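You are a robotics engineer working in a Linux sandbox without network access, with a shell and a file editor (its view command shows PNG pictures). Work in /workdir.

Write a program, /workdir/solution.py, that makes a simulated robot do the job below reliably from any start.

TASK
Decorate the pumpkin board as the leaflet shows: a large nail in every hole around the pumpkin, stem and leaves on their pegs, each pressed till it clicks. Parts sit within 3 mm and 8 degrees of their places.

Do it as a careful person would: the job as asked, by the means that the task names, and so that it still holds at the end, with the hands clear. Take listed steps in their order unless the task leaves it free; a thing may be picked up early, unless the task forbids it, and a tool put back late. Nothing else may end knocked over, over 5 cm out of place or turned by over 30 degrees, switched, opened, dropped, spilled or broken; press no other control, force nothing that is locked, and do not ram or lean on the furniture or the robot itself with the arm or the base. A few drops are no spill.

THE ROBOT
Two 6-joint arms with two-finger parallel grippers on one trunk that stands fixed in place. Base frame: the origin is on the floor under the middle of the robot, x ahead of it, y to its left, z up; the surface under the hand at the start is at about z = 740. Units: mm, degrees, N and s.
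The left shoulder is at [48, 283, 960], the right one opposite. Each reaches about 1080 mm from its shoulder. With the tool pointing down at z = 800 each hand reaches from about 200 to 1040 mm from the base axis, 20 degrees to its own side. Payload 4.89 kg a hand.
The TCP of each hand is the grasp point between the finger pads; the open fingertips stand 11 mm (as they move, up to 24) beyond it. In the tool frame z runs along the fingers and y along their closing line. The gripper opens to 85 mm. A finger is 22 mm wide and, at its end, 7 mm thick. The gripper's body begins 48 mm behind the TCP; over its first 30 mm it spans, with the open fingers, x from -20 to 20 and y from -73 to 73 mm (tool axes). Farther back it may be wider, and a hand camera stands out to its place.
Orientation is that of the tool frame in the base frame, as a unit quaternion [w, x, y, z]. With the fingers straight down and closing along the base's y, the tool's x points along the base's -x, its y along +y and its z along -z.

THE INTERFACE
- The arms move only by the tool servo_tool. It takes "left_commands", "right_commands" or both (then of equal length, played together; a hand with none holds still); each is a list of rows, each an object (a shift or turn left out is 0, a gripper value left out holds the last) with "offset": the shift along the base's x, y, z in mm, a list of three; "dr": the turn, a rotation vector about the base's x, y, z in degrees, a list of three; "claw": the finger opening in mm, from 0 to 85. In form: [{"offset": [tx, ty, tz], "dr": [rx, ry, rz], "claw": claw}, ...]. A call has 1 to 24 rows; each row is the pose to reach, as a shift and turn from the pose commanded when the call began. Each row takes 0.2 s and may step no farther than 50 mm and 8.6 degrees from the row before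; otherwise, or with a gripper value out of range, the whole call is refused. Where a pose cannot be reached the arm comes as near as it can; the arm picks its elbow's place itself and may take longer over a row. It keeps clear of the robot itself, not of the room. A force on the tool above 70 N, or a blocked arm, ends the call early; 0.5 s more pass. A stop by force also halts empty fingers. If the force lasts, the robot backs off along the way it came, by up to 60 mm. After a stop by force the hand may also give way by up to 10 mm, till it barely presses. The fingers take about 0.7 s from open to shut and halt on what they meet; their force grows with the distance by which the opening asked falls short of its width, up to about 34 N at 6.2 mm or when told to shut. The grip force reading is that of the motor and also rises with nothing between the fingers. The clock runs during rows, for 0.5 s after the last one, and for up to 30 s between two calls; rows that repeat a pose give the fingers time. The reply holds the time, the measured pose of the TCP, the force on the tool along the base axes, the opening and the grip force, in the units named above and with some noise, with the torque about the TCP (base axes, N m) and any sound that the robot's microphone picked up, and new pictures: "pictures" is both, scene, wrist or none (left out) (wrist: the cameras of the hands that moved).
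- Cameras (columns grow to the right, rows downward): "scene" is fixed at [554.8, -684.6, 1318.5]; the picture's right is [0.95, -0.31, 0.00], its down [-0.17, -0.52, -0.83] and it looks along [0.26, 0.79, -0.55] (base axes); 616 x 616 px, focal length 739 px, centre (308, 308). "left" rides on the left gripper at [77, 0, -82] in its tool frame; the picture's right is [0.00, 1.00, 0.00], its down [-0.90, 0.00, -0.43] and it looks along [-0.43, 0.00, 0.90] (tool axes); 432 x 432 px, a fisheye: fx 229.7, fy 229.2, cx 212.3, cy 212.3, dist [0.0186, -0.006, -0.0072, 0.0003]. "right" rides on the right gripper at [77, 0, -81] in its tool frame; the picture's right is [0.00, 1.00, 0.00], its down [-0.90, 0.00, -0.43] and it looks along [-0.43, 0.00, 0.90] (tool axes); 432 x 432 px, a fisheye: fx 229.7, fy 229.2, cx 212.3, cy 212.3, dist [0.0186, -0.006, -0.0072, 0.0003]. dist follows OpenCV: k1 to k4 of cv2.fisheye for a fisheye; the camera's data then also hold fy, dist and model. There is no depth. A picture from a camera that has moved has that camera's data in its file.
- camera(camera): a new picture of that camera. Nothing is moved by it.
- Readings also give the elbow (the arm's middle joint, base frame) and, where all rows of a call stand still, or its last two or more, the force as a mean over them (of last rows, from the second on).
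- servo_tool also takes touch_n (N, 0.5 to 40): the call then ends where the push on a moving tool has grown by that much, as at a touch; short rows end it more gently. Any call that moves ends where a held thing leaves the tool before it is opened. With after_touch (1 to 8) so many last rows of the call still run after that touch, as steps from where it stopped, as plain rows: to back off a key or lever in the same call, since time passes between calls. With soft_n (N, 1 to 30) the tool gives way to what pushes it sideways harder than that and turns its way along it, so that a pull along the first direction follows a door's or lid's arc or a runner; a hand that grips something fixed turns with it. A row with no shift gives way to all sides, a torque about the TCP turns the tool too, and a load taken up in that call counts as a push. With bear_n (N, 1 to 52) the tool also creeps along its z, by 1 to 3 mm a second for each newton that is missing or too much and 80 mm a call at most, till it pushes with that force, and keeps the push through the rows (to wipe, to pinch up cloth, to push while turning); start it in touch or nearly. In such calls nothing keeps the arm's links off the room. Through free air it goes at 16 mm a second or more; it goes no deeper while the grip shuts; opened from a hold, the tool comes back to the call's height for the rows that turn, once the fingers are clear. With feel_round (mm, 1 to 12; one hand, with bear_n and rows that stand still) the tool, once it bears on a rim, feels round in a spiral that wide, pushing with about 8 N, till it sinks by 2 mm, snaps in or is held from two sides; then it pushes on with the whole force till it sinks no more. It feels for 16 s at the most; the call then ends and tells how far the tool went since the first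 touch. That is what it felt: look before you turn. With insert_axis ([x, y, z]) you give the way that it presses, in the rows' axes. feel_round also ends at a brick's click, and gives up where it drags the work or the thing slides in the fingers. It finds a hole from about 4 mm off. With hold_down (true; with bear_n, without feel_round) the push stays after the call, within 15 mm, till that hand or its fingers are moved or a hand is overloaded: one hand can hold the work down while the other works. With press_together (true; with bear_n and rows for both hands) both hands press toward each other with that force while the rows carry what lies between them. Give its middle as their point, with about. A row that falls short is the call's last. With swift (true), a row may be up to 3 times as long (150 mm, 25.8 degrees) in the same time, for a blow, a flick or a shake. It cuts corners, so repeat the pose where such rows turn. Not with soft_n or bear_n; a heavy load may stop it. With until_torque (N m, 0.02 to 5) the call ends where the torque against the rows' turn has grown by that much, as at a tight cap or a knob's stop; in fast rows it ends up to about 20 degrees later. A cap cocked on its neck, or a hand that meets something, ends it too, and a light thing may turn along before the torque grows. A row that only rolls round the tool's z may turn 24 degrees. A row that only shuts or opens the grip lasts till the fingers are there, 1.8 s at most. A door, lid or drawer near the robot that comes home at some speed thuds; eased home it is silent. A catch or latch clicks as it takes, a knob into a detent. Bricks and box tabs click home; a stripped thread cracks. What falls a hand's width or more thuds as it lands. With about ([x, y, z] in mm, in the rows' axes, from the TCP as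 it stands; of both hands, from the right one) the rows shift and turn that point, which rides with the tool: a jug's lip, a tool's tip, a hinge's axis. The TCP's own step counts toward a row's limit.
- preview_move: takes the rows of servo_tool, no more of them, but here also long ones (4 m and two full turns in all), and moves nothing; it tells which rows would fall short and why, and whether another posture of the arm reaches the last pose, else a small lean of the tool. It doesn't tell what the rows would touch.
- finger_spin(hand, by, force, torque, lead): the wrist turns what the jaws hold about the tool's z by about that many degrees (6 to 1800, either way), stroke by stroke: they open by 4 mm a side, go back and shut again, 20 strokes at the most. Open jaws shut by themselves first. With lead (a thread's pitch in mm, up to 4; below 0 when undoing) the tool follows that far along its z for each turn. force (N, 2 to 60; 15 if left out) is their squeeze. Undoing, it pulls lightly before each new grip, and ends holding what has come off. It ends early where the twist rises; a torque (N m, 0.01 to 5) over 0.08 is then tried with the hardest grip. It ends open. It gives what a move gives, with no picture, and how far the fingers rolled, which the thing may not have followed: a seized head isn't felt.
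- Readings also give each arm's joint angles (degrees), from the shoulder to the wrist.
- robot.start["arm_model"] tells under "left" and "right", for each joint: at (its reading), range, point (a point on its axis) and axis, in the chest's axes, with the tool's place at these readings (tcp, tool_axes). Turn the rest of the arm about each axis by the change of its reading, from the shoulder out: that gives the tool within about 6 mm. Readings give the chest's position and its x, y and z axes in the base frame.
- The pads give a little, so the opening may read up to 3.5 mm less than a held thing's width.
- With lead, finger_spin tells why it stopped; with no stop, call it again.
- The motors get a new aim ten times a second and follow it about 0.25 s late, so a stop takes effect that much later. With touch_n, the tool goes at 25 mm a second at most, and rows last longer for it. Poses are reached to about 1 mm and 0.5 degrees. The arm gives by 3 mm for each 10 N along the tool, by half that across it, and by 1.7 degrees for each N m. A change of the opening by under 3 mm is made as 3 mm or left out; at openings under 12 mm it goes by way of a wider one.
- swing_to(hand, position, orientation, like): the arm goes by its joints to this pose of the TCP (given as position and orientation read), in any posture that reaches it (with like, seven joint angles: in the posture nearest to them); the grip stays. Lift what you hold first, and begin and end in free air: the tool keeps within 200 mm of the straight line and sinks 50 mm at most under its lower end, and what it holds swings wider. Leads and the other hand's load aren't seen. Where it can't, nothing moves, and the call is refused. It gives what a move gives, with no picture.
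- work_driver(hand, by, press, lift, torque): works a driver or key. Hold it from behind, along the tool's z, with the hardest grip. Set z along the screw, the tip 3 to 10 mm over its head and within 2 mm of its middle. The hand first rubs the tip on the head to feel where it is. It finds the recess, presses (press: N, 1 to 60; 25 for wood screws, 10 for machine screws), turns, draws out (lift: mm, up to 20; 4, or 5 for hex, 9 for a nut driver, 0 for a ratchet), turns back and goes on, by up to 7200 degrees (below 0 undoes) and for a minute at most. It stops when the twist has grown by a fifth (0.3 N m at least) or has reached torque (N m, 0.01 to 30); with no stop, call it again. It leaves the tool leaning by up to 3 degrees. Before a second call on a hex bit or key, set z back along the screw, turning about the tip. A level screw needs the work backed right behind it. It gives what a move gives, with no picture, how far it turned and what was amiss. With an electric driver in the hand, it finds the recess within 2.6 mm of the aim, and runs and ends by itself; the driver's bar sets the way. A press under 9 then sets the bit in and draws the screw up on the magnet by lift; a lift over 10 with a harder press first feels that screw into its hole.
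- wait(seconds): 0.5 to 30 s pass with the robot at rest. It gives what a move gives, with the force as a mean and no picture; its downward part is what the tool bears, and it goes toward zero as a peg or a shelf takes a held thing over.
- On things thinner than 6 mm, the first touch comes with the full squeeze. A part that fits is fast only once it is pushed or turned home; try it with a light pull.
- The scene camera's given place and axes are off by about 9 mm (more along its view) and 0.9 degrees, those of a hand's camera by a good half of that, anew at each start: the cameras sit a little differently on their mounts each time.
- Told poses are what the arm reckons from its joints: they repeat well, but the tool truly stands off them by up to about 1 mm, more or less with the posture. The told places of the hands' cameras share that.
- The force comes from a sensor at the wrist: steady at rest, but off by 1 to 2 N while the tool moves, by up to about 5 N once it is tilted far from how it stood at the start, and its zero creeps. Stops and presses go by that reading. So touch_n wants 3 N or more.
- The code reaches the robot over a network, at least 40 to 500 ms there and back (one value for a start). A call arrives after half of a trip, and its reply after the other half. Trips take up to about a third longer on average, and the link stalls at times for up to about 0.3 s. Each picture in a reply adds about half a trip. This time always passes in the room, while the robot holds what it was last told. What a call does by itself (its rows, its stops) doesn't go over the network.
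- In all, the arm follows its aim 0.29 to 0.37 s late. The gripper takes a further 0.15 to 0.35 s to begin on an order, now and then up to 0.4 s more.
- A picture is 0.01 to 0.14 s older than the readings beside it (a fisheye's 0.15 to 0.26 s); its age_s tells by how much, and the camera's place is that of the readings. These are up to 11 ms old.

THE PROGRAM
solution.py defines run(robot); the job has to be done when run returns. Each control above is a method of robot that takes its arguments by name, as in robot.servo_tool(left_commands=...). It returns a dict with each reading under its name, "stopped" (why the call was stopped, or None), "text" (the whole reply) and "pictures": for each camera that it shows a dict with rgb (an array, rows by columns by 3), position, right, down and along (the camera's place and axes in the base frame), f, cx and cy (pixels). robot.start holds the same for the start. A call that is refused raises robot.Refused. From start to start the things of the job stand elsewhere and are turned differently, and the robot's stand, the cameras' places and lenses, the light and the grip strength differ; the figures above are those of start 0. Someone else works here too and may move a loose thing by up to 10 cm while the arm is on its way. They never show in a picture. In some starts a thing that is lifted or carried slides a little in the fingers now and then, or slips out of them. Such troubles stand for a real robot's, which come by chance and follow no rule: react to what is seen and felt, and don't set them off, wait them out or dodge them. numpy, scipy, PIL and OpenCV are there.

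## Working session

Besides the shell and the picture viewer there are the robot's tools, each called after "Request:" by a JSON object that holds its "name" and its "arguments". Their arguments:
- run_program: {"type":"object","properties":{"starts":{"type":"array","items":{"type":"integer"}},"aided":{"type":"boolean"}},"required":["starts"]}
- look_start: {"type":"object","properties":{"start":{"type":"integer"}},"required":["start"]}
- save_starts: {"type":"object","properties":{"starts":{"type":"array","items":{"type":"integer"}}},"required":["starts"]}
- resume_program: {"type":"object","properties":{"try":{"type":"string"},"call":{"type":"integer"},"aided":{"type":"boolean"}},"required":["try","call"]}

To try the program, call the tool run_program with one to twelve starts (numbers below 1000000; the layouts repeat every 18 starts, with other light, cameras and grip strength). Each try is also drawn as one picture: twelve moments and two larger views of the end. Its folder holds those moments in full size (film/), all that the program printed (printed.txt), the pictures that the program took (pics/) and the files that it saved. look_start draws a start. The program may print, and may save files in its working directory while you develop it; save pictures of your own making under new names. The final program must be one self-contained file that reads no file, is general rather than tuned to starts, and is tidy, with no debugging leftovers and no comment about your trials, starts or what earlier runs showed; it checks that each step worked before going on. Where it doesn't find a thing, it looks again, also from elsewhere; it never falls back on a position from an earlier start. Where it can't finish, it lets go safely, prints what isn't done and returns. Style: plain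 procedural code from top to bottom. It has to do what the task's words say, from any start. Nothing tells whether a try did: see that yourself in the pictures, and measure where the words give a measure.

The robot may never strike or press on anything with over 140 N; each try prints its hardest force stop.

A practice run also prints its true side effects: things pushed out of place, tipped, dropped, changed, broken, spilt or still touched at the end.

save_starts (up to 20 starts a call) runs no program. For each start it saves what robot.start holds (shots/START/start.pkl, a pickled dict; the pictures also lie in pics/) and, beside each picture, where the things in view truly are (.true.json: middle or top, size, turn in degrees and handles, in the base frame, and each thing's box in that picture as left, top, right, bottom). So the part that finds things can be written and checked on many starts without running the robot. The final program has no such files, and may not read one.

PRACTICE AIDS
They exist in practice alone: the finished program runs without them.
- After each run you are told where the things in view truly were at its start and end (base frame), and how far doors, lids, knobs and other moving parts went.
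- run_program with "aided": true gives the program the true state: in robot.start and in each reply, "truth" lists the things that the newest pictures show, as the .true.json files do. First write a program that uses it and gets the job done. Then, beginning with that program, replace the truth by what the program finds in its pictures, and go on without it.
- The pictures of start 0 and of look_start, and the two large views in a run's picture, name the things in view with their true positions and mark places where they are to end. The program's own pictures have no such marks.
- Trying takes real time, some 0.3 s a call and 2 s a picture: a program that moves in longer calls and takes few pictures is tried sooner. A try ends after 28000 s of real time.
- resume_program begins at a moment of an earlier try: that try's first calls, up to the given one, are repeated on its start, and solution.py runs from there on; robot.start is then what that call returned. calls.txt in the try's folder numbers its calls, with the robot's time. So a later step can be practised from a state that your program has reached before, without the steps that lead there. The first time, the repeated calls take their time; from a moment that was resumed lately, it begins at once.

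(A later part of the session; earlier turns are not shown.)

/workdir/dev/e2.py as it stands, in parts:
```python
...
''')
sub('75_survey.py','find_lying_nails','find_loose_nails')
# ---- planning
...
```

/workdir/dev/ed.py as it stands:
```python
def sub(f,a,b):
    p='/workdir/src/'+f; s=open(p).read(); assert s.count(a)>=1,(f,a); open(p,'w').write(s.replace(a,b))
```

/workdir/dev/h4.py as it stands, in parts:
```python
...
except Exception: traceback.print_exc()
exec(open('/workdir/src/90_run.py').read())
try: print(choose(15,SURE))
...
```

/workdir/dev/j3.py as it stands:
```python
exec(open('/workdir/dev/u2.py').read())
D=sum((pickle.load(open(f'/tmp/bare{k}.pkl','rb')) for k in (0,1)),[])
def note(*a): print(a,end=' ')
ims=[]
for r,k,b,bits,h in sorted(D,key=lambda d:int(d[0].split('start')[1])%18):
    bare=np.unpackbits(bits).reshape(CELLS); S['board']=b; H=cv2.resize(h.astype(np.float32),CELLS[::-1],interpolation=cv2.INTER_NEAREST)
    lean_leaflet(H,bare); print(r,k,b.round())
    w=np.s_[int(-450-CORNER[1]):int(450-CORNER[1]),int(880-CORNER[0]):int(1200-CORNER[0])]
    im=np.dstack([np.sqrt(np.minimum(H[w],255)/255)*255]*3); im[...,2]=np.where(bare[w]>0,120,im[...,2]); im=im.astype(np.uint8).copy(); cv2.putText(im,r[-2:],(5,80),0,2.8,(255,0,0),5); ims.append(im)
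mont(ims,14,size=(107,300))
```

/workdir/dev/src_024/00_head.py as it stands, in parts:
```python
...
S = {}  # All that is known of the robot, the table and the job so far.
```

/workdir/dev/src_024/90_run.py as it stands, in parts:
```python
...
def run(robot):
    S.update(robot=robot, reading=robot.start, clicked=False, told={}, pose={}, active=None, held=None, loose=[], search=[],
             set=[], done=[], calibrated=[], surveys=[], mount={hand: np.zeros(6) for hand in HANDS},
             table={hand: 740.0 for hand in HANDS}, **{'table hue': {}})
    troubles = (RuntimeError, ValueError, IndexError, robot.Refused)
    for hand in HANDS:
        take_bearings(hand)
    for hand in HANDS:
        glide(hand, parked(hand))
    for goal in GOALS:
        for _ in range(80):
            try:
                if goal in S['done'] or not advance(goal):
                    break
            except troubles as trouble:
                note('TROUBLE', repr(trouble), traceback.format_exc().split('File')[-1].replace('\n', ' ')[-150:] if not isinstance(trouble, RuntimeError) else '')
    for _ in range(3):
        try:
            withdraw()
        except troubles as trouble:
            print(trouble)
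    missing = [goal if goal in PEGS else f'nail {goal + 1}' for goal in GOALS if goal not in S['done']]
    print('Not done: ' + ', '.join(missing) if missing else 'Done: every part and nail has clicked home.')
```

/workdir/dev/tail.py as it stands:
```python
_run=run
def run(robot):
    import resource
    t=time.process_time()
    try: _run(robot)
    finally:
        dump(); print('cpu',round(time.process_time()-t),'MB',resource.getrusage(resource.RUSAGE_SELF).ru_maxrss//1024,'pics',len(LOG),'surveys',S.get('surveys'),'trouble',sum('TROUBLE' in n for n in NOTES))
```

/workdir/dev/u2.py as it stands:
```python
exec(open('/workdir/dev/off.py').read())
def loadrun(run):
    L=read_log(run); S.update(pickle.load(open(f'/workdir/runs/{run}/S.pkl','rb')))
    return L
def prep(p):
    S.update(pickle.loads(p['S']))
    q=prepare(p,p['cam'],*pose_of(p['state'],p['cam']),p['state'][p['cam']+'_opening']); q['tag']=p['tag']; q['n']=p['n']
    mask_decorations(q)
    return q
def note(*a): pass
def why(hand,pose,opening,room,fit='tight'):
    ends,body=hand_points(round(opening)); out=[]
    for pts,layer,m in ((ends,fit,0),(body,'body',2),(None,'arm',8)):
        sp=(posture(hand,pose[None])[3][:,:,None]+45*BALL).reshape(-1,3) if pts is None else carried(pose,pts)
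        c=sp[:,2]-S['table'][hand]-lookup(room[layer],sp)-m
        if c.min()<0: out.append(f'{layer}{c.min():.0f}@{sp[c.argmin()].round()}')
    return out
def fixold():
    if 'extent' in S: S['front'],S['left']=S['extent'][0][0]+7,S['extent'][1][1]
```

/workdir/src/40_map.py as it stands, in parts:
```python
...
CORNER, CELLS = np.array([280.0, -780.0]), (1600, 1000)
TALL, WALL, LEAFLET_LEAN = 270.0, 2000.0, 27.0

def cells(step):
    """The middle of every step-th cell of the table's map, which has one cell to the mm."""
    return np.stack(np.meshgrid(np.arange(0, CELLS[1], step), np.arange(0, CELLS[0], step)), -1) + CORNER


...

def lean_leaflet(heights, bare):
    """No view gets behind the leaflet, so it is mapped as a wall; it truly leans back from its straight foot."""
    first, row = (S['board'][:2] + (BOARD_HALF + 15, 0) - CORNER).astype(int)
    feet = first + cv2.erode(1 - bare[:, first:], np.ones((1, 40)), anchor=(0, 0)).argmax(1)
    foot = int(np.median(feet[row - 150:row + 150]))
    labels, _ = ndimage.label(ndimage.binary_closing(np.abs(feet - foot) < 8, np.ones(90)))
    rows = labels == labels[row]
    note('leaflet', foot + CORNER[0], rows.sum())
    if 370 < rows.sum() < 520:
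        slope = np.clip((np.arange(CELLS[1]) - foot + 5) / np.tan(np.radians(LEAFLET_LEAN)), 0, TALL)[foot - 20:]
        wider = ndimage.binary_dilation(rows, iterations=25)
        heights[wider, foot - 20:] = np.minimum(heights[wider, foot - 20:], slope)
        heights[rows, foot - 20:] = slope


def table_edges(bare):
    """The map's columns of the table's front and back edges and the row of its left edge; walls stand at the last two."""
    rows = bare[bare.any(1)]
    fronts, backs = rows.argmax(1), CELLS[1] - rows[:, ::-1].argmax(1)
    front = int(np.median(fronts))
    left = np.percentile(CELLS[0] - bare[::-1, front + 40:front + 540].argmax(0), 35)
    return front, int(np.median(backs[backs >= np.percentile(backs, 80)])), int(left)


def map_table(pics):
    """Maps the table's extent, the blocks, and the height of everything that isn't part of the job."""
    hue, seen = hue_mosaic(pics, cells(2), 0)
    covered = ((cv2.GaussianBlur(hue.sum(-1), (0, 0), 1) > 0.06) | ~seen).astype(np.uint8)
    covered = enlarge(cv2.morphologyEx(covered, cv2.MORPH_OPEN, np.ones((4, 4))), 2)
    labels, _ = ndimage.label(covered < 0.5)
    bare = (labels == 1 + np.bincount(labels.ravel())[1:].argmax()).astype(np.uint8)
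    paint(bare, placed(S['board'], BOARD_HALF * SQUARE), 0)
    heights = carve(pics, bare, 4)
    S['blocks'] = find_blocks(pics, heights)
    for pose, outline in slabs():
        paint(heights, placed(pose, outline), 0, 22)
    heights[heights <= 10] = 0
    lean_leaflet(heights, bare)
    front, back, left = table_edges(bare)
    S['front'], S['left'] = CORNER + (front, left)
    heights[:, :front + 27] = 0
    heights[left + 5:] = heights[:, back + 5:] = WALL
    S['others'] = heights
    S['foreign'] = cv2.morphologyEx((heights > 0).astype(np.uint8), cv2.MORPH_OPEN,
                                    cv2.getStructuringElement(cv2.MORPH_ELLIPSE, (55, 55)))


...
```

View /workdir/v/a.png

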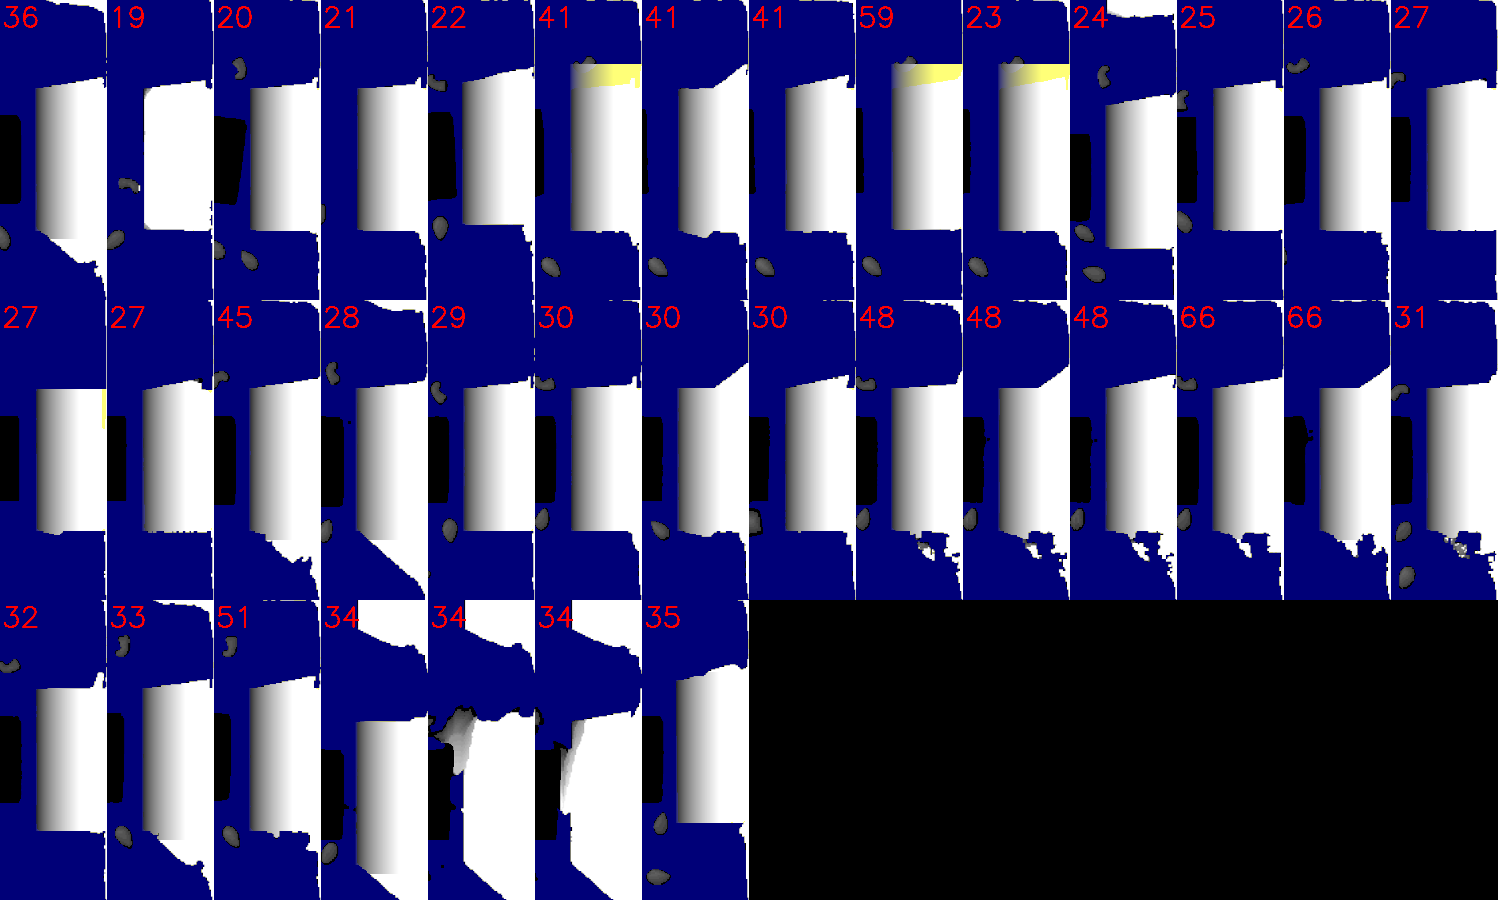

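```bash
cd /workdir; python3 - <<'E'
import sys,re; sys.path.insert(0,'dev')
from ed import sub
s=open('src/40_map.py').read()
a=s.index('def lean_leaflet'); b=s.index('def table_edges')
s=s[:a]+'''def lean_leaflet(heights, bare, back):
    """No view gets behind the leaflet, so it is mapped as a wall; it truly leans back from its straight foot."""
    covered = cv2.erode(1 - bare, np.ones((1, 40)), anchor=(0, 0))
    feet = (covered[:, 1:] > covered[:, :-1]).astype(np.float32)
    straight = cv2.blur(ndimage.gaussian_filter1d(feet, 3.0) * 7.5, (1, 2 * LEAFLET_HALF))
    straight[:, :int(S['board'][0] - CORNER[0])] = straight[:, back - 80:] = 0
    row, foot = np.unravel_index(straight.argmax(), straight.shape)
    note('leaflet', foot + CORNER[0], row + CORNER[1], straight[row, foot])
    if straight[row, foot] > 0.5:
        slope = np.clip((np.arange(CELLS[1]) - foot + 4) / np.tan(np.radians(LEAFLET_LEAN)), 0, TALL)[foot - 20:]
        rows, wider = (np.abs(np.arange(CELLS[0]) - row) <= LEAFLET_HALF + more for more in (0, 25))
        heights[wider, foot - 20:] = np.minimum(heights[wider, foot - 20:], slope)
        heights[rows, foot - 20:] = slope


'''+s[b:]
open('src/40_map.py','w').write(s)
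sub('40_map.py',"TALL, WALL, LEAFLET_LEAN = 270.0, 2000.0, 27.0","TALL, WALL = 270.0, 2000.0\nLEAFLET_HALF, LEAFLET_LEAN = 213, 27.0")
sub('40_map.py','''    lean_leaflet(heights, bare)
    front, back, left = table_edges(bare)
''','''    front, back, left = table_edges(bare)
    lean_leaflet(heights, bare, back)
''')
sub('40_map.py','''    S['others'] = heights
    S['foreign'] = cv2.morphologyEx((heights > 0).astype(np.uint8), cv2.MORPH_OPEN,''','''    S['others'] = np.minimum(heights, S['charted'])
    S['foreign'] = cv2.morphologyEx((S['others'] > 0).astype(np.uint8), cv2.MORPH_OPEN,''')
sub('75_survey.py','''    map_table(pics)
    S['loose'] = []
''','''    map_table(pics)
    S['charted'], S['loose'] = S['others'], []
''')
sub('90_run.py',"set=[], done=[], calibrated=[], surveys=[], mount","set=[], done=[], calibrated=[], surveys=[], charted=WALL, mount")
E
sed -i 's/lean_leaflet(H,bare)/lean_leaflet(H,bare,table_edges(bare)[1])/; s/print(a,end=/print(np.array(a[1:]),end=/' dev/j3.py; python3 dev/j3.py
```

```text
[988.    27.     0.96] 021_start36 0 [806.  21. 269.]
[989.    25.     0.94] 016_start19 0 [633.  15. 174.]
[989.    27.     0.94] 016_start20 0 [832.  19.   7.]
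[989.    27.     0.94] 021_start21 0 [685.  29. 181.]
[983.     9.     0.93] 016_start22 0 [827.  15. 267.]
[989.    28.     0.94] 017_start41 0 [773.   3.  89.]
[989.    30.     0.94] 017_start41 1 [766.   4.  89.]
[990.    28.     0.96] 017_start41 2 [765.   3.  89.]
[989.    25.     0.93] 025_start59 0 [773.   2.  89.]
[988.    28.     0.99] 016_start23 0 [772.   3.  89.]
[988.    78.     0.99] 021_start24 0 [810.  76. 270.]
[990.    27.     0.95] 017_start25 0 [809.  25. 270.]
[988.    27.     0.99] 017_start26 0 [809.  25. 270.]
[988.    27.     0.94] 017_start27 0 [809.  25. 270.]
[989.    30.     0.92] 017_start27 1 [808.  25. 270.]
[ 988.   -780.      0.89] 017_start27 2 [809.  25. 270.]
[988.    27.     0.99] 025_start45 0 [809.  24. 270.]
[986.    29.     0.94] 017_start28 0 [809.  24. 270.]
[989.    28.     0.94] 025_start29 0 [810.  25. 270.]
[989.    28.     0.94] 016_start30 0 [810.  25. 270.]
[989.    28.     0.94] 016_start30 1 [810.  25. 270.]
[989.    27.     0.94] 016_start30 2 [809.  24. 270.]
[988.    28.     0.99] 017_start48 0 [810.  24. 270.]
[988.    28.     0.89] 017_start48 1 [809.  24. 270.]
[988.   27.    0.9] 017_start48 2 [809.  24. 270.]
[988.    28.     0.99] 025_start66 0 [810.  24. 270.]
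[988.    28.     0.95] 025_start66 1 [809.  24. 270.]
[988.    28.     0.95] 021_start31 0 [810.  24. 270.]
[989.    29.     0.94] 021_start32 0 [810.  25. 270.]
[988.    28.     0.98] 016_start33 0 [795.  13. 271.]
[988.    28.     0.98] 025_start51 0 [796.  13. 271.]
[ 988.   -631.      0.89] 025_start34 0 [809. 124. 270.]
[ 988.   -585.      0.87] 025_start34 1 [808. 124. 270.]
[ 988.   -621.      0.86] 025_start34 2 [808. 124. 270.]
[984.     4.     0.86] 021_start35 0 [809.  23. 270.]
```

View /workdir/v/a.png

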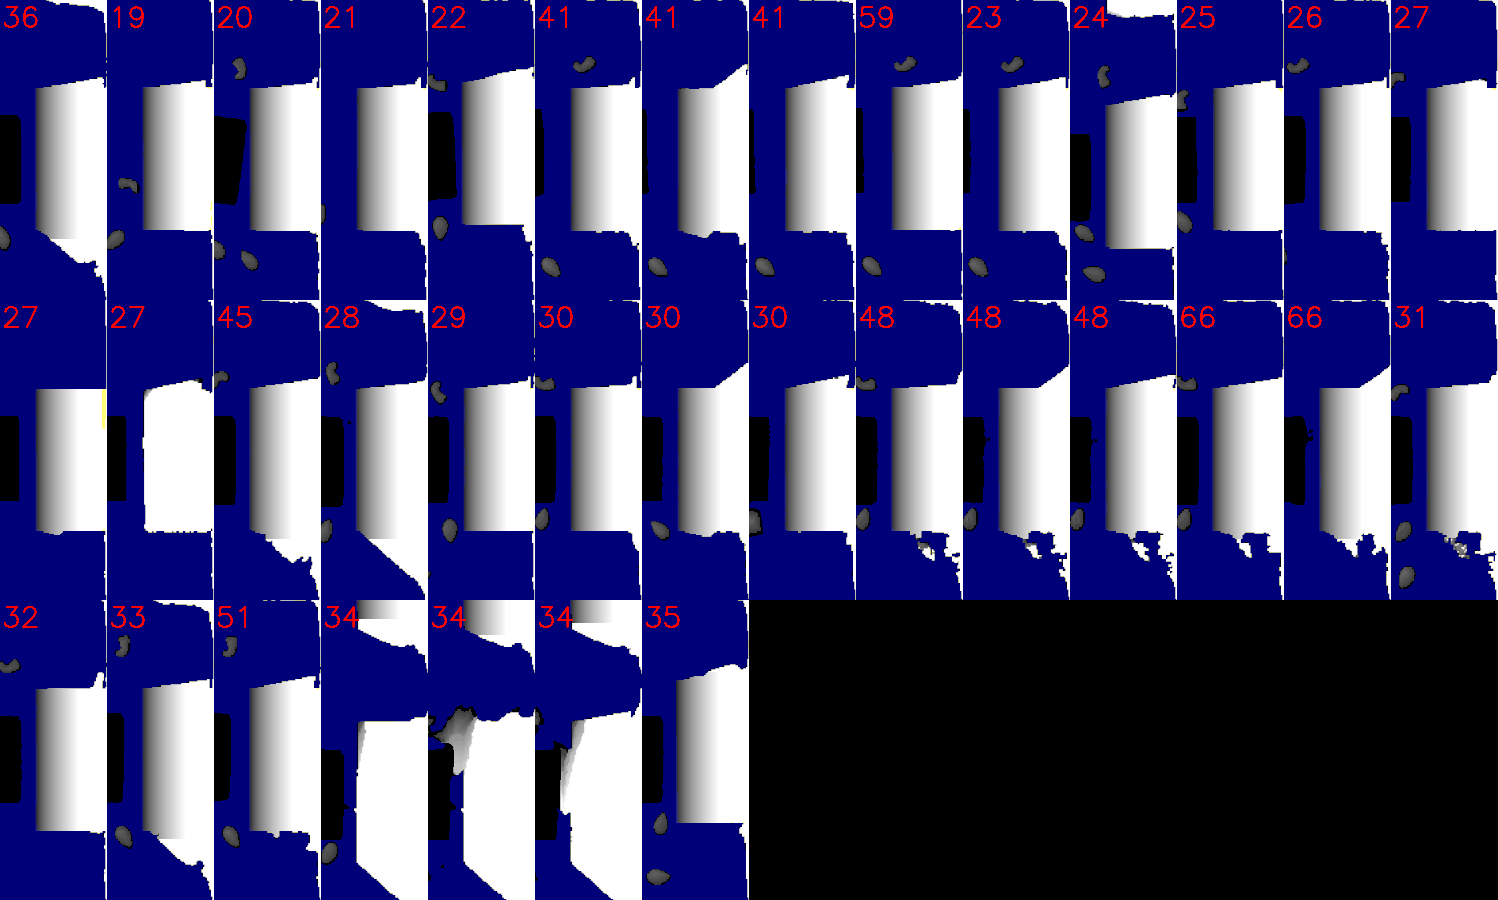

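```bash
cd /workdir; python3 - <<'E'
import sys,re; sys.path.insert(0,'dev')
from ed import sub
sub('40_map.py','''    straight[:, :int(S['board'][0] - CORNER[0])] = straight[:, back - 80:] = 0
''','''    ahead, aside = (cells(1) - S['board'][:2]).transpose(2, 0, 1)
    straight[(ahead < 0) | (np.abs(aside) > LEAFLET_HALF)] = straight[:, back - 80:] = 0
''')
E
python3 dev/j3.py | awk '{print $1,$2,$3,$4,$5,$6}' | tr '\n' ';'; cat dev/i5.py
```

```text
exec(open('/workdir/dev/u2.py').read())
L=loadrun('025_start34')
ps=[p for p in L if p['n']<=115]; pics=[prep(p) for p in ps]
map_table(pics)
prep([p for p in L if p['n']>790][0])
th=[t for t in S['loose'] if np.linalg.norm(t['pose'][:2]-(967,172))<10][0]; print(th, S['board'])
pickle.dump(dict(S),open('dev/state34.pkl','wb'))
print(lookup(S['others'],np.array([(x,172) for x in range(960,1020,4)])))
for hand in HANDS:
    room=obstacles(hand,th,0); res=[]
    for g in grips_for(th):
        pose=grip_pose(hand,th,g); st=strain(hand,pose[None])[0]
        if not np.isfinite(st): continue
        w=why(hand,pose,g['opening'],room)
        bad=sum(-float(x.split('@')[0].lstrip('abcdefghijklmnopqrstuvwxyz')) for x in w)
        res.append((bad,g['kind'],g['yaw'],g['tilt'],g['spot'][0],round(float(g['point'][0])),round(st,1),w))
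    res.sort(key=lambda r:r[0]); print(hand,len(res))
    for r in res[:12]: print('  ',r)Traceback (most recent call last):
  File "/workdir/dev/j3.py", line 7, in <module>
    lean_leaflet(H,bare,table_edges(bare)[1]); print(r,k,b.round())
    ~~~~~~~~~~~~^^^^^^^^^^^^^^^^^^^^^^^^^^^^^
  File "/workdir/src/40_map.py", line 181, in lean_leaflet
    straight[(ahead < 0) | (np.abs(aside) > LEAFLET_HALF)] = straight[:, back - 80:] = 0
    ~~~~~~~~^^^^^^^^^^^^^^^^^^^^^^^^^^^^^^^^^^^^^^^^^^^^^^
IndexError: boolean index did not match indexed array along axis 1; size of axis is 999 but size of corresponding boolean axis is 1000
```

```bash
cd /workdir; python3 - <<'E'
import sys,re; sys.path.insert(0,'dev')
from ed import sub
sub('40_map.py',"feet = (covered[:, 1:] > covered[:, :-1]).astype(np.float32)","feet = (covered > np.roll(covered, 1, 1)).astype(np.float32)")
sub('40_map.py',"np.arange(CELLS[1]) - foot + 4)","np.arange(CELLS[1]) - foot + 5)")
E
sed -i "s/^def note(\*a): pass/def note(*a): pass\nS['charted']=WALL/" dev/u2.py
python3 dev/j3.py | awk '{print $1,$2,$3,$4,$5,$6}' | tr '\n' ';'; echo; python3 dev/i5.py
```

```text
[989. 27. 0.96] 021_start36 0 [806.;[990. 25. 0.94] 016_start19 0 [633.;[990. 27. 0.94] 016_start20 0 [832.;[990. 27. 0.94] 021_start21 0 [685.;[984. 9. 0.93] 016_start22 0 [827.;[990. 28. 0.94] 017_start41 0 [773.;[990. 30. 0.94] 017_start41 1 [766.;[991. 28. 0.96] 017_start41 2 [765.;[990. 25. 0.93] 025_start59 0 [773.;[989. 28. 0.99] 016_start23 0 [772.;[989. 78. 0.99] 021_start24 0 [810.;[991. 27. 0.95] 017_start25 0 [809.;[989. 27. 0.99] 017_start26 0 [809.;[989. 27. 0.94] 017_start27 0 [809.;[990. 30. 0.92] 017_start27 1 [808.;[990. 31. 0.86] 017_start27 2 [809.;[989. 27. 0.99] 025_start45 0 [809.;[987. 29. 0.94] 017_start28 0 [809.;[990. 28.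 0.94] 025_start29 0 [810.;[990. 28. 0.94] 016_start30 0 [810.;[990. 28. 0.94] 016_start30 1 [810.;[990. 27. 0.94] 016_start30 2 [809.;[989. 28. 0.99] 017_start48 0 [810.;[989. 28. 0.89] 017_start48 1 [809.;[989. 27. 0.9] 017_start48 2 [809.;[989. 28. 0.99] 025_start66 0 [810.;[989. 28. 0.95] 025_start66 1 [809.;[989. 28. 0.95] 021_start31 0 [810.;[990. 29. 0.94] 021_start32 0 [810.;[989. 28. 0.98] 016_start33 0 [795.;[989. 28. 0.98] 025_start51 0 [796.;[988. 129. 0.89] 025_start34 0 [809.;[987. 138. 0.63] 025_start34 1 [808.;[988. 129. 0.53] 025_start34 2 [808.;[985. 4. 0.86] 021_start35 0 [809.;
{'score': np.float64(0.7937688807560584), 'failed': [], 'name': 'nail', 'pose': array([967.16, 172.17,  22.91]), 'foot': 0.0, 'stance': 'lying', 'lead': np.float64(0.5855102245781431), 'examined': True} [808.63 123.84 270.33]
[ 0.    0.    0.    0.    0.    0.    1.96  9.81 17.66 25.51 33.36 41.21 49.07 56.92 64.77]
right 0
left 516
   (0, 'faces', 110, 10, -19.0, -11, np.float64(1.1), [])
   (0, 'shank', 0, -10, -3, 1, np.float64(1.5), [])
   (0, 'shank', 0, -10, -3, 1, np.float64(1.5), [])
   (0, 'shank', 15, -10, -3, 1, np.float64(2.0), [])
   (0, 'shank', -15, -10, -3, 1, np.float64(1.2), [])
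   (0, 'shank', -15, -10, -3, 1, np.float64(1.2), [])
   (0, 'shank', -30, -10, -3, 1, np.float64(1.0), [])
   (0, 'shank', -30, -10, -3, 1, np.float64(1.0), [])
   (0, 'faces', 110, 20, -19.0, -11, np.float64(0.0), [])
   (0, 'faces', 290, -10, -19.0, 11, np.float64(1.1), [])
   (0, 'faces', 290, -20, -19.0, 11, np.float64(0.0), [])
   (0, 'shank', 180, 30, -3, -8, np.float64(0.0), [])
```

```bash
cd /workdir; cat dev/z1.py dev/par.sh; cat dev/prop.py dev/h8.py; cat dev/tail_drop.py dev/tail_hard.py
```

```text
# Monte Carlo: things moved by up to 10 cm; nails dropped on the decorated board
exec(open('/workdir/dev/u2.py').read())
TR=pickle.load(open('/workdir/dev/truth.pkl','rb'))
PARK={h:parked(h) for h in HANDS}
def setup(s):
    S.update(pickle.load(open(f'/workdir/dev/map{s}.pkl','rb'))); fixold(); S['others']=S['others'].astype(np.float32)
    parts,N,St=pickle.load(open(f'/workdir/dev/things{s}.pkl','rb'))
    for n,p in parts.items(): paint(S['others'],placed(p['pose'],part_outline(n)),0,14)
    T=[t for t in TR[s] if t['name']=='large nail']
    N=[n for n in N if min(np.linalg.norm(n['pose'][:2]-t['centre'][:2]) for t in T)<7 or n['score']>0.55]
    S['loose']=[dict(t,failed=[],score=1.0,stance='standing' if t.get('standing') else 'lying') for t in list(parts.values())+N+St]; S['done']=[]; S['set']=[]; S['pose']=dict(PARK); S['active']='right'
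def fits(t,foot):
    room=obstacles('left',t,foot)['tight']
    return all((lookup(room,np.r_[o,edge_points(o,2)[0]] if i==0 else np.r_[o,edge_points(o,2)[0]]) <= foot+0.1).all() and (lookup(supports(),o)==foot).all() for i,(o,_) in enumerate(shapes_of(t)))
def full(t,goal):
    plan=plan_pick(t,goal)
    if plan is None: return 'NONE'
    c,h,g,d=plan; room=obstacles(h,t,t['foot']); load=load_of(h,t,g)
    a=hover(h,grip_pose(h,t,g),g['opening'],room,load)
    keep=S['loose']; S['loose']=[u for u in keep if u is not t]; room=obstacles(h); tag=''
    if route(h,PARK[h],a,g['opening'],room) is None: tag+='!R0'
    if not d:
        r=plan_rest(h,t,g,goal)
        if r is None: tag+='!B'
        elif route(h,a,raised(grip_pose(h,r,g),35),g['width'],room,load) is None: tag+='!R1'
    S['loose']=keep
    return tag or ('ok' if d else 'ok*')
if __name__=='__main__' and len(sys.argv)>2:
  for s in map(int,sys.argv[1].split(',')):
    setup(s); rng=np.random.default_rng(s); out=[]; t0=time.time()
    if sys.argv[2]=='move':
      for k in range(12):
        t=S['loose'][k%3] if k<9 else S['loose'][rng.integers(3,len(S['loose']))]; old=t['pose']
        for _ in range(50):
            t['pose']=old+np.r_[rng.uniform(40,100)*along(rng.uniform(0,360)),rng.uniform(-30,30)]
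            if t['pose'][0]>S['front']+30 and fits(t,0): break
        r=full(t,t['name'] if t['name'] in PEGS else 0); out.append(r if r.startswith('ok') else f"{r}:{t['name'][:2]}{t['pose'].round().tolist()}"); t['pose']=old
    else:
      S['loose']=[]
      for k in range(10):
        n=rng.integers(0,16); S['set']=list(PEGS)+list(range(n)); 
        for _ in range(200):
            at=HOLES[n]+rng.normal(0,25,2) if k%2 else rng.uniform(-120,120,2)
            t=dict(name='nail',pose=np.r_[placed(S['board'],at),rng.uniform(0,360)],foot=18.,stance='lying',score=1.,failed=[]); S['loose']=[t]
            if fits(t,18.): break
        r=full(t,n); out.append(r if r.startswith('ok') else f"{r}:{n}{np.r_[at,wrap(t['pose'][2]-S['board'][2])].round().tolist()}")
    print(s,sum(o=='ok' for o in out),sum(o=='ok*' for o in out),*[o for o in out if not o.startswith('ok')],f'{time.time()-t0:.0f}s',flush=True)
cd /workdir; export OMP_NUM_THREADS=1; (python3 dev/$1 0,1,2,3,4,5,6,7,8 $2 > /tmp/a.txt 2>&1 &  python3 dev/$1 9,10,11,12,13,14,15,16,17 $2 > /tmp/b.txt 2>&1; wait); cat /tmp/a.txt /tmp/b.txt
def part_tops(margin):
    """The height of the set parts over the board at each cell, this far inside their outlines."""
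    layer = np.zeros(CELLS, np.float32)
    for name in set(S['set']) & set(PEGS):
        paint(layer, placed(S['board'], PEGS[name] + part_outline(name) - margin * normals_of(part_outline(name))), PART_THICK)
    return layer


def axis_points(nails, lengths):
    """Points at these lengths from the heads of nails given as rows of (x, y, height, heading, rise)."""
    flat, up = along(nails[:, 4]).T
    return nails[:, None, :3] + np.c_[flat[:, None] * along(nails[:, 3]), up][:, None] * np.asarray(lengths)[:, None]


def edge_layer(pic):
    """The picture's edges as cosine and sine of twice their heading, and how colourless it is."""
    down, right = np.gradient(cv2.GaussianBlur(np.log(pic['grey'] + 25), (0, 0), 0.7))
    xx, xy, yy = (cv2.GaussianBlur(a, (0, 0), 1.4) for a in (right * right, right * down, down * down))
    warmth = np.abs(pic['hue'] - S['table hue'][pic['hand']]).sum(-1)
    return np.dstack([(yy - xx) / (xx + yy + EPS ** 2), -2 * xy / (xx + yy + EPS ** 2),
                      np.clip(1.5 - warmth / 0.25, 0, 1), pic['clear']]).astype(np.float32)

EPS=0.015
def shank_scores(views, nails, parts):
    """How well the views show a shank along each axis, and nothing beyond its ends."""
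    points = axis_points(nails, np.r_[np.linspace(5, 35, 8), -9, 48])
    on_part = lookup(parts, points) > 0
    total, seen = 0, 0
    for pic, layer in views:
        spots = points + S['table'][pic['hand']] * UP
        ends = project(pic, spots[:, -2:])
        doubled = along(2 * heading_of((ends[:, 1] - ends[:, 0]).T))
        found = sample(pic, spots, layer)
        clear = (found[..., 3] > 0.9) & ~on_part
        total += clear * (found[..., :2] * doubled[:, None]).sum(-1) + on_part * found[..., 2]
        seen += clear | on_part
    shown = total / np.maximum(seen, 0.6 * len(views))
    halves = np.array([shown[:, :4].mean(1), shown[:, 4:8].mean(1)])
    return 0.5 * (halves.min(0) + halves.mean(0)) - 0.4 * np.maximum(shown[:, 8:].max(1), 0)


def propped_nails(pics, middle, half=50):
    """Nails near a spot that lie across a step, or on a part."""
    ground, parts, rng = supports() + part_tops(0), part_tops(3), np.random.default_rng(0)
    nails = rng.uniform([-half, -half, 0, 0, 0], [half, half, 0, 360, 0], (150000, 5)) + np.r_[middle, 0, 0, 0]
    lengths = np.arange(0, 37, 3.0)
    under = lookup(ground, axis_points(nails, lengths))
    nails[:, 2] = under[:, 0] + 5.0
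    rises = np.degrees(np.arctan2(under[:, 1:] + 1.3 - nails[:, 2:3], lengths[1:]))
    nails[:, 4] = rises.max(1)
    nails = nails[((np.abs(nails[:, 4] + NAIL_SLOPE) > 2) | (under[:, 0] > BOARD_THICK)) & (nails[:, 4] < 60)]
    near = sorted(pics, key=lambda pic: -view_weight(pic, at_height(middle, board_top(pic['hand']))))[:6]
    if len(nails) < 100 or len(near) < 2:
        return []
    views = [(pic, edge_layer(pic)) for pic in near]
    nails = nails[np.argsort(-shank_scores(views, nails, parts))[:30]]
    for spread in (1.0, 1.0, 0.6, 0.6, 0.3):
        tries = nails[:, None] + spread * rng.normal(0, [1.5, 1.5, 1.5, 3, 3], (len(nails), 120, 5))
        scores = shank_scores(views, tries.reshape(-1, 5), parts).reshape(len(nails), -1)
        nails = tries[np.arange(len(nails)), scores.argmax(1)]
    scores=scores.max(1); k=np.argsort(-scores)
    return [(nails[i],axis_points(nails[i][None],[HEAD_BACK])[0,0],scores[i]) for i in k]
exec(open('/workdir/dev/u2.py').read()); exec(open('/workdir/dev/prop.py').read())
L=loadrun('024_start35')
for n,spot in ((805,(699,113,761)),(841,(830,139,761)),(1150,(684,98,759)),(1230,(915,-3,767)),(1397,(917,109,767)),(1542,(674,97,752)),(1650,(687,-79,760))):
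    pics=[prep(p) for p in [p for p in L if p['n']>n][:5]]; t=time.time()
    r=propped_nails(pics,np.array(spot[:2])+np.array([12.,-9]))
    out=[]
    for a,m,s in r:
        if all(np.linalg.norm(m-o[1])>10 for o in out): out.append((a,m,s))
    print(n,f'{time.time()-t:.1f}s',[((m+[0,0,740]-spot).round(1).tolist(),a[3:].round().tolist(),round(float(s),2)) for a,m,s in out[:3]])
_set_nail=set_nail
RNG=None
DROPPED=[]
def set_nail(hand,hole):
    global RNG
    if RNG is None: RNG=np.random.default_rng(int(abs(S['robot'].start['left_position'][0])*10))
    if hole in (2,5,8,11,14) and hole not in DROPPED:
        DROPPED.append(hole)
        middle,yaw=over_pumpkin(hand,hole)
        kind=RNG.choice(['hole','hole','any','any','block'])
        if kind=='hole': spot,h=placed(S['board'],HOLES[hole])+5*along(RNG.uniform(0,360)),6
        elif kind=='any': spot,h=placed(S['board'],RNG.uniform(-115,115,2)),38
        else: spot,h=placed(S['blocks'][RNG.integers(len(S['blocks']))],RNG.uniform(-1,1,2)*[55,18]),12
        try: carry(hand,nail_pose(hand,spot,h,yaw))
        except RuntimeError: kind='middle'
        set_fingers(hand,20); note('FORCED DROP',kind,spot); lose(hand); rise(hand,25)
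        raise RuntimeError('forced')
    _set_nail(hand,hole)
def run(robot):
    S.update(pickle.load(open(f'/workdir/dev/state_{RUN}.pkl','rb')))
    S.update(robot=robot, reading=robot.start)
    for hand in HANDS: take_bearings(hand)
    global set_nail, survey
    RNG=np.random.default_rng(SEED); drops=[]
    goal=len(S['set'])-3
    def survey(): raise KeyError
    def set_nail(hand,hole):
        if len(drops)>=COUNT: raise KeyError
        for _ in range(30):
            kind=RNG.choice(['edge','edge','part','ring'])
            if kind=='edge': at,h=placed(np.r_[0,0,90*RNG.integers(4)],(RNG.uniform(-120,120),125+RNG.uniform(-9,9))),34
            elif kind=='part':
                name=RNG.choice(list(PEGS)); at,h=PEGS[name]+part_outline(name).mean(0)+RNG.uniform(-18,18,2),36
            else: at,h=HOLES[RNG.integers(goal)]+RNG.uniform(-14,14,2),40
            spot=placed(S['board'],at)
            poses=np.array([nail_pose(hand,spot,h,yaw) for yaw in range(-180,180,20)]); c=strain(hand,poses)+RNG.uniform(0,1,len(poses))
            if c.min()<3 and travel(hand,poses[c.argmin()],None,obstacles(hand)): break
        drops.append(spot); set_fingers(hand,20); note('FORCED DROP',kind,spot,at); lose(hand); rise(hand,25)
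        raise RuntimeError('forced')
    for _ in range(140):
        try:
            if not advance(goal): break
        except RuntimeError as trouble: note('TROUBLE',repr(trouble))
        except KeyError: break
    withdraw()
```

```bash
cd /workdir; time bash dev/par.sh z1.py drop 2>&1 | cut -c1-260
```

```text
0 2 8 5s
1 5 5 4s
2 4 6 4s
3 6 4 3s
4 3 7 5s
5 3 7 5s
6 4 6 5s
7 2 8 5s
8 3 7 5s
9 4 6 5s
10 4 6 5s
11 3 6 NONE:15[-71.0, 13.0, -96.0] 6s
12 4 6 4s
13 1 9 6s
14 4 6 4s
15 5 5 4s
16 3 7 5s
17 2 8 6s
real	0m45.974s
user	1m23.829s
sys	0m3.897s
```

```bash
cd /workdir; bash dev/b.sh src/90_run.py dev/tail.py; cp -r src dev/src_034
```

```text
(no output)
```

Request:
{"name": "run_program", "arguments": {"starts": [84,69,52,37,77,39], "aided": true}}

```text
start 84: the program ran to its end; ended at 2110 s after 947 calls; force stops 0; side effects: none; picture: runs/034_start84/film.png
truly, at the start (base frame, mm): drilled pumpkin board middle [810.0, 25.0, 753.0], turned -90.0 degrees; large nail middle [958.0, 106.0, 743.0], turned -100.0 degrees; large nail middle [639.0, -70.0, 743.0], turned -88.0 degrees; large nail middle [635.0, 232.0, 743.0], turned 88.0 degrees; large nail middle [817.0, 308.0, 743.0], turned 94.0 degrees; large nail middle [516.0, 193.0, 743.0], turned -143.0 degrees; large nail middle [635.0, 138.0, 743.0], turned 154.0 degrees; large nail middle [720.0, 248.0, 767.0], turned 66.0 degrees; large nail middle [792.0, 368.0, 743.0], turned 136.0 degrees; large nail middle [526.0, -12.0, 743.0], turned -146.0 degrees; large nail middle [676.0, -259.0, 743.0], turned -98.0 degrees; large nail middle [800.0, -242.0, 743.0], turned 41.0 degrees; large nail middle [860.0, -132.0, 743.0], turned 99.0 degrees; large nail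 middle [627.0, -178.0, 743.0], turned 156.0 degrees; large nail middle [545.0, -235.0, 743.0], turned 161.0 degrees; large nail middle [969.0, -252.0, 743.0], turned -4.0 degrees
truly, at the end (base frame, mm): drilled pumpkin board middle [810.0, 25.0, 753.0], turned -90.0 degrees; large nail middle [854.0, -34.0, 766.0], turned -164.0 degrees; large nail middle [831.0, -59.0, 766.0], turned -175.0 degrees; large nail middle [721.0, -21.0, 766.0], turned 144.0 degrees; large nail middle [716.0, 44.0, 766.0], turned 145.0 degrees; large nail middle [799.0, 122.0, 766.0], turned -74.0 degrees; large nail middle [766.0, -67.0, 766.0], turned 135.0 degrees; large nail middle [865.0, 52.0, 766.0], turned 14.0 degrees; large nail middle [830.0, 107.0, 766.0], turned -126.0 degrees; large nail middle [718.0, 76.0, 766.0], turned 145.0 degrees; large nail middle [736.0, 105.0, 766.0], turned 124.0 degrees; large nail middle [737.0, -51.0, 766.0], turned -15.0 degrees; large nail middle [864.0, -2.0, 766.0], turned -145.0 degrees; large nail middle [716.0, 11.0, 766.0], turned 24.0 degrees; large nail middle [855.0, 85.0, 766.0], turned -105.0 degrees; large nail middle [766.0, 121.0, 766.0], turned -134.0 degrees
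Done: every part and nail has clicked home.
cpu 131 MB 531 pics 188 surveys [0] trouble 2

start 69: the program ran to its end; ended at 1976 s after 813 calls; force stops 0; side effects: none; picture: runs/034_start69/film.png
truly, at the start (base frame, mm): drilled pumpkin board middle [796.0, 14.0, 753.0], turned -89.0 degrees; large nail middle [779.0, 354.0, 743.0], turned -180.0 degrees; large nail middle [593.0, 38.0, 743.0], turned -131.0 degrees; large nail middle [772.0, 206.0, 766.0], turned 50.0 degrees; large nail middle [534.0, 253.0, 743.0], turned 26.0 degrees; large nail middle [612.0, -100.0, 743.0], turned -140.0 degrees; large nail middle [718.0, 338.0, 743.0], turned 145.0 degrees; large nail middle [521.0, 193.0, 743.0], turned 137.0 degrees; large nail middle [606.0, 142.0, 743.0], turned -169.0 degrees; large nail middle [724.0, -259.0, 743.0], turned 159.0 degrees; large nail middle [943.0, -178.0, 743.0], turned -67.0 degrees; large nail middle [961.0, -243.0, 743.0], turned -23.0 degrees; large nail middle [596.0, -50.0, 743.0], turned -95.0 degrees; large nail middle [967.0, 20.0, 743.0], turned 53.0 degrees; large nail middle [569.0, -145.0, 743.0], turned 162.0 degrees; large nail middle [874.0, -201.0, 743.0], turned 34.0 degrees
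truly, at the end (base frame, mm): drilled pumpkin board middle [796.0, 14.0, 753.0], turned -89.0 degrees; large nail middle [849.0, -13.0, 766.0], turned 145.0 degrees; large nail middle [708.0, -34.0, 766.0], turned 15.0 degrees; large nail middle [783.0, 111.0, 766.0], turned 115.0 degrees; large nail middle [749.0, 109.0, 766.0], turned 95.0 degrees; large nail middle [702.0, 63.0, 766.0], turned 143.0 degrees; large nail middle [701.0, -3.0, 766.0], turned -175.0 degrees; large nail middle [720.0, 92.0, 766.0], turned 166.0 degrees; large nail middle [850.0, 42.0, 766.0], turned -145.0 degrees; large nail middle [701.0, 31.0, 766.0], turned -165.0 degrees; curly stem middle [882.0, 24.0, 764.0], turned -89.0 degrees; thick green leaf middle [884.0, -39.0, 764.0], turned -90.0 degrees; thick yellow leaf middle [878.0, 83.0, 764.0], turned -89.0 degrees; curved rib middle [683.0, -481.0, 822.0], turned 90.0 degrees; green leaf pair middle [678.0, -350.0, 758.0], turned -90.0 degrees; curved rib middle [721.0, -481.0, 822.0], turned 90.0 degrees
Done: every part and nail has clicked home.
cpu 116 MB 561 pics 165 surveys [0] trouble 1

start 52: the program ran to its end; ended at 1856 s after 830 calls; force stops 0; side effects: none; picture: runs/034_start52/film.png
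truly, at the start (base frame, mm): drilled pumpkin board middle [810.0, 125.0, 753.0], turned -90.0 degrees; large nail middle [643.0, 208.0, 743.0], turned 118.0 degrees; large nail middle [859.0, 450.0, 743.0], turned -83.0 degrees; large nail middle [793.0, 425.0, 743.0], turned 124.0 degrees; large nail middle [629.0, 143.0, 743.0], turned 129.0 degrees; large nail middle [534.0, 378.0, 743.0], turned 99.0 degrees; large nail middle [708.0, 429.0, 743.0], turned 167.0 degrees; large nail middle [968.0, 172.0, 743.0], turned 111.0 degrees; large nail middle [577.0, 281.0, 743.0], turned 85.0 degrees; large nail middle [741.0, -152.0, 743.0], turned 40.0 degrees; large nail middle [618.0, -68.0, 743.0], turned -162.0 degrees; large nail middle [877.0, -57.0, 743.0], turned 69.0 degrees; large nail middle [561.0, -121.0, 743.0], turned -92.0 degrees; large nail middle [953.0, -31.0, 743.0], turned -94.0 degrees; large nail middle [859.0, -121.0, 743.0], turned -175.0 degrees; curly stem middle [619.0, 50.0, 746.0], turned -127.0 degrees
truly, at the end (base frame, mm): drilled pumpkin board middle [810.0, 125.0, 753.0], turned -90.0 degrees; large nail middle [831.0, 41.0, 766.0], turned 173.0 degrees; large nail middle [829.0, 207.0, 766.0], turned -126.0 degrees; large nail middle [735.0, 204.0, 766.0], turned 161.0 degrees; large nail middle [854.0, 66.0, 766.0], turned 165.0 degrees; large nail middle [864.0, 152.0, 766.0], turned 165.0 degrees; large nail middle [799.0, 222.0, 766.0], turned 71.0 degrees; large nail middle [863.0, 98.0, 766.0], turned -115.0 degrees; large nail middle [715.0, 110.0, 766.0], turned -171.0 degrees; large nail middle [715.0, 144.0, 766.0], turned -175.0 degrees; large nail middle [721.0, 78.0, 766.0], turned 176.0 degrees; large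 nail middle [800.0, 28.0, 766.0], turned 144.0 degrees; large nail middle [765.0, 221.0, 766.0], turned 126.0 degrees; large nail middle [855.0, 185.0, 766.0], turned -137.0 degrees; large nail middle [766.0, 32.0, 766.0], turned -144.0 degrees; large nail middle [736.0, 49.0, 766.0], turned -165.0 degrees
Done: every part and nail has clicked home.
cpu 112 MB 562 pics 157 surveys [0] trouble 0

start 37: the program ran to its end; ended at 2112 s after 1012 calls; force stops 0; side effects: none; picture: runs/034_start37/film.png
truly, at the start (base frame, mm): drilled pumpkin board middle [634.0, 15.0, 753.0], turned 174.0 degrees; large nail middle [622.0, 292.0, 743.0], turned 78.0 degrees; large nail middle [666.0, -254.0, 743.0], turned 163.0 degrees; large nail middle [650.0, -182.0, 743.0], turned 133.0 degrees; large nail middle [764.0, -266.0, 743.0], turned -73.0 degrees; curly stem middle [944.0, 105.0, 746.0], turned -95.0 degrees; thick green leaf middle [762.0, 307.0, 746.0], turned -11.0 degrees; thick yellow leaf middle [900.0, 267.0, 746.0], turned -35.0 degrees; green leaf pair middle [678.0, -350.0, 758.0], turned -90.0 degrees; curved rib middle [683.0, -481.0, 822.0], turned 90.0 degrees; nail block middle [760.0, 230.0, 749.0], turned -90.0 degrees; curved rib middle [721.0, -481.0, 822.0], turned 90.0 degrees; leaf rest middle [710.0, -350.0, 748.0], turned -90.0 degrees; red leaf pair middle [742.0, -350.0, 758.0], turned -90.0 degrees; nail block middle [760.0, -180.0, 749.0], turned -90.0 degrees; curved rib middle [759.0, -481.0, 822.0], turned 90.0 degrees
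truly, at the end (base frame, mm): drilled pumpkin board middle [633.0, 15.0, 753.0], turned 174.0 degrees; large nail middle [600.0, -35.0, 766.0], turned 135.0 degrees; large nail middle [693.0, 102.0, 766.0], turned 45.0 degrees; large nail middle [546.0, 69.0, 766.0], turned -173.0 degrees; large nail middle [733.0, 49.0, 766.0], turned 164.0 degrees; large nail middle [547.0, 4.0, 766.0], turned -136.0 degrees; large nail middle [687.0, -36.0, 766.0], turned 165.0 degrees; large nail middle [629.0, 111.0, 766.0], turned 84.0 degrees; large nail middle [538.0, 36.0, 766.0], turned 167.0 degrees; large nail middle [662.0, 107.0, 766.0], turned -85.0 degrees; large nail middle [720.0, 81.0, 766.0], turned -145.0 degrees; large nail middle [731.0, 16.0, 766.0], turned -155.0 degrees; large nail middle [596.0, 109.0, 766.0], turned -75.0 degrees; large nail middle [565.0, 97.0, 766.0], turned 134.0 degrees; large nail middle [569.0, -22.0, 766.0], turned -134.0 degrees; large nail middle [654.0, -42.0, 766.0], turned 56.0 degrees
Done: every part and nail has clicked home.
cpu 148 MB 550 pics 213 surveys [0] trouble 2

start 77: the program ran to its end; ended at 1949 s after 1003 calls; force stops 0; side effects: none; picture: runs/034_start77/film.png
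truly, at the start (base frame, mm): drilled pumpkin board middle [772.0, 2.0, 753.0], turned 89.0 degrees; large nail middle [933.0, 269.0, 743.0], turned 66.0 degrees; large nail middle [708.0, 169.0, 743.0], turned 108.0 degrees; large nail middle [656.0, 339.0, 743.0], turned -153.0 degrees; large nail middle [916.0, 202.0, 743.0], turned 9.0 degrees; large nail middle [549.0, 186.0, 743.0], turned 153.0 degrees; large nail middle [635.0, 181.0, 743.0], turned 143.0 degrees; large nail middle [840.0, 319.0, 743.0], turned -97.0 degrees; large nail middle [624.0, -284.0, 743.0], turned -156.0 degrees; large nail middle [939.0, -70.0, 743.0], turned 61.0 degrees; large nail middle [952.0, -176.0, 743.0], turned -15.0 degrees; large nail middle [560.0, -92.0, 743.0], turned -100.0 degrees; large nail middle [954.0, -301.0, 743.0], turned 51.0 degrees; large nail middle [775.0, -243.0, 743.0], turned -154.0 degrees; large nail middle [596.0, -177.0, 743.0], turned -148.0 degrees; large nail middle [655.0, -194.0, 743.0], turned -94.0 degrees
truly, at the end (base frame, mm): drilled pumpkin board middle [772.0, 2.0, 753.0], turned 89.0 degrees; large nail middle [845.0, -78.0, 766.0], turned 174.0 degrees; large nail middle [719.0, 30.0, 766.0], turned 164.0 degrees; large nail middle [752.0, 87.0, 766.0], turned 144.0 degrees; large nail middle [726.0, -57.0, 766.0], turned 174.0 degrees; large nail middle [861.0, 47.0, 766.0], turned -136.0 degrees; large nail middle [863.0, -50.0, 766.0], turned -147.0 degrees; large nail middle [784.0, 99.0, 766.0], turned 84.0 degrees; large nail middle [781.0, -95.0, 766.0], turned 135.0 degrees; large nail middle [729.0, 62.0, 766.0], turned 176.0 degrees; large nail middle [717.0, -24.0, 766.0], turned 84.0 degrees; large nail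 middle [847.0, 77.0, 766.0], turned 24.0 degrees; large nail middle [867.0, 15.0, 766.0], turned -146.0 degrees; large nail middle [866.0, -18.0, 766.0], turned -145.0 degrees; large nail middle [817.0, 94.0, 766.0], turned -166.0 degrees; curly stem middle [684.0, -5.0, 764.0], turned 88.0 degrees
Done: every part and nail has clicked home.
cpu 140 MB 531 pics 193 surveys [0] trouble 3

start 39: the program ran to its end; ended at 2671 s after 1131 calls; force stops 0; side effects: none; picture: runs/034_start39/film.png
truly, at the start (base frame, mm): drilled pumpkin board middle [685.0, 29.0, 753.0], turned -179.0 degrees; large nail middle [746.0, 189.0, 743.0], turned 108.0 degrees; large nail middle [893.0, 58.0, 743.0], turned -9.0 degrees; large nail middle [695.0, 308.0, 743.0], turned 101.0 degrees; large nail middle [777.0, 338.0, 743.0], turned 149.0 degrees; large nail middle [862.0, -20.0, 743.0], turned -162.0 degrees; large nail middle [697.0, 191.0, 743.0], turned 107.0 degrees; large nail middle [873.0, -226.0, 743.0], turned -12.0 degrees; large nail middle [945.0, -141.0, 743.0], turned 69.0 degrees; large nail middle [913.0, -84.0, 743.0], turned -52.0 degrees; large nail middle [572.0, -143.0, 743.0], turned -5.0 degrees; large nail middle [893.0, -152.0, 743.0], turned 50.0 degrees; large nail middle [914.0, 1.0, 743.0], turned -92.0 degrees; large nail middle [710.0, -126.0, 743.0], turned -47.0 degrees; large nail middle [613.0, -197.0, 743.0], turned 176.0 degrees; curly stem middle [752.0, -254.0, 746.0], turned 90.0 degrees
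truly, at the end (base frame, mm): drilled pumpkin board middle [685.0, 29.0, 753.0], turned -179.0 degrees; large nail middle [712.0, -25.0, 766.0], turned 103.0 degrees; large nail middle [591.0, 72.0, 766.0], turned 145.0 degrees; large nail middle [734.0, 122.0, 766.0], turned 54.0 degrees; large nail middle [782.0, 41.0, 766.0], turned 166.0 degrees; large nail middle [601.0, 7.0, 766.0], turned 132.0 degrees; large nail middle [745.0, -15.0, 766.0], turned -156.0 degrees; large nail middle [626.0, -16.0, 766.0], turned 133.0 degrees; large nail middle [767.0, 10.0, 766.0], turned 143.0 degrees; large nail middle [780.0, 75.0, 766.0], turned -136.0 degrees; large nail middle [763.0, 104.0, 766.0], turned -125.0 degrees; large nail middle [669.0, 123.0, 766.0], turned -54.0 degrees; large nail middle [587.0, 38.0, 766.0], turned 176.0 degrees; large nail middle [702.0, 124.0, 766.0], turned -105.0 degrees; large nail middle [607.0, 101.0, 766.0], turned -166.0 degrees; large nail middle [658.0, -25.0, 766.0], turned 134.0 degrees
Done: every part and nail has clicked home.
cpu 202 MB 584 pics 273 surveys [0, 18] trouble 0
```

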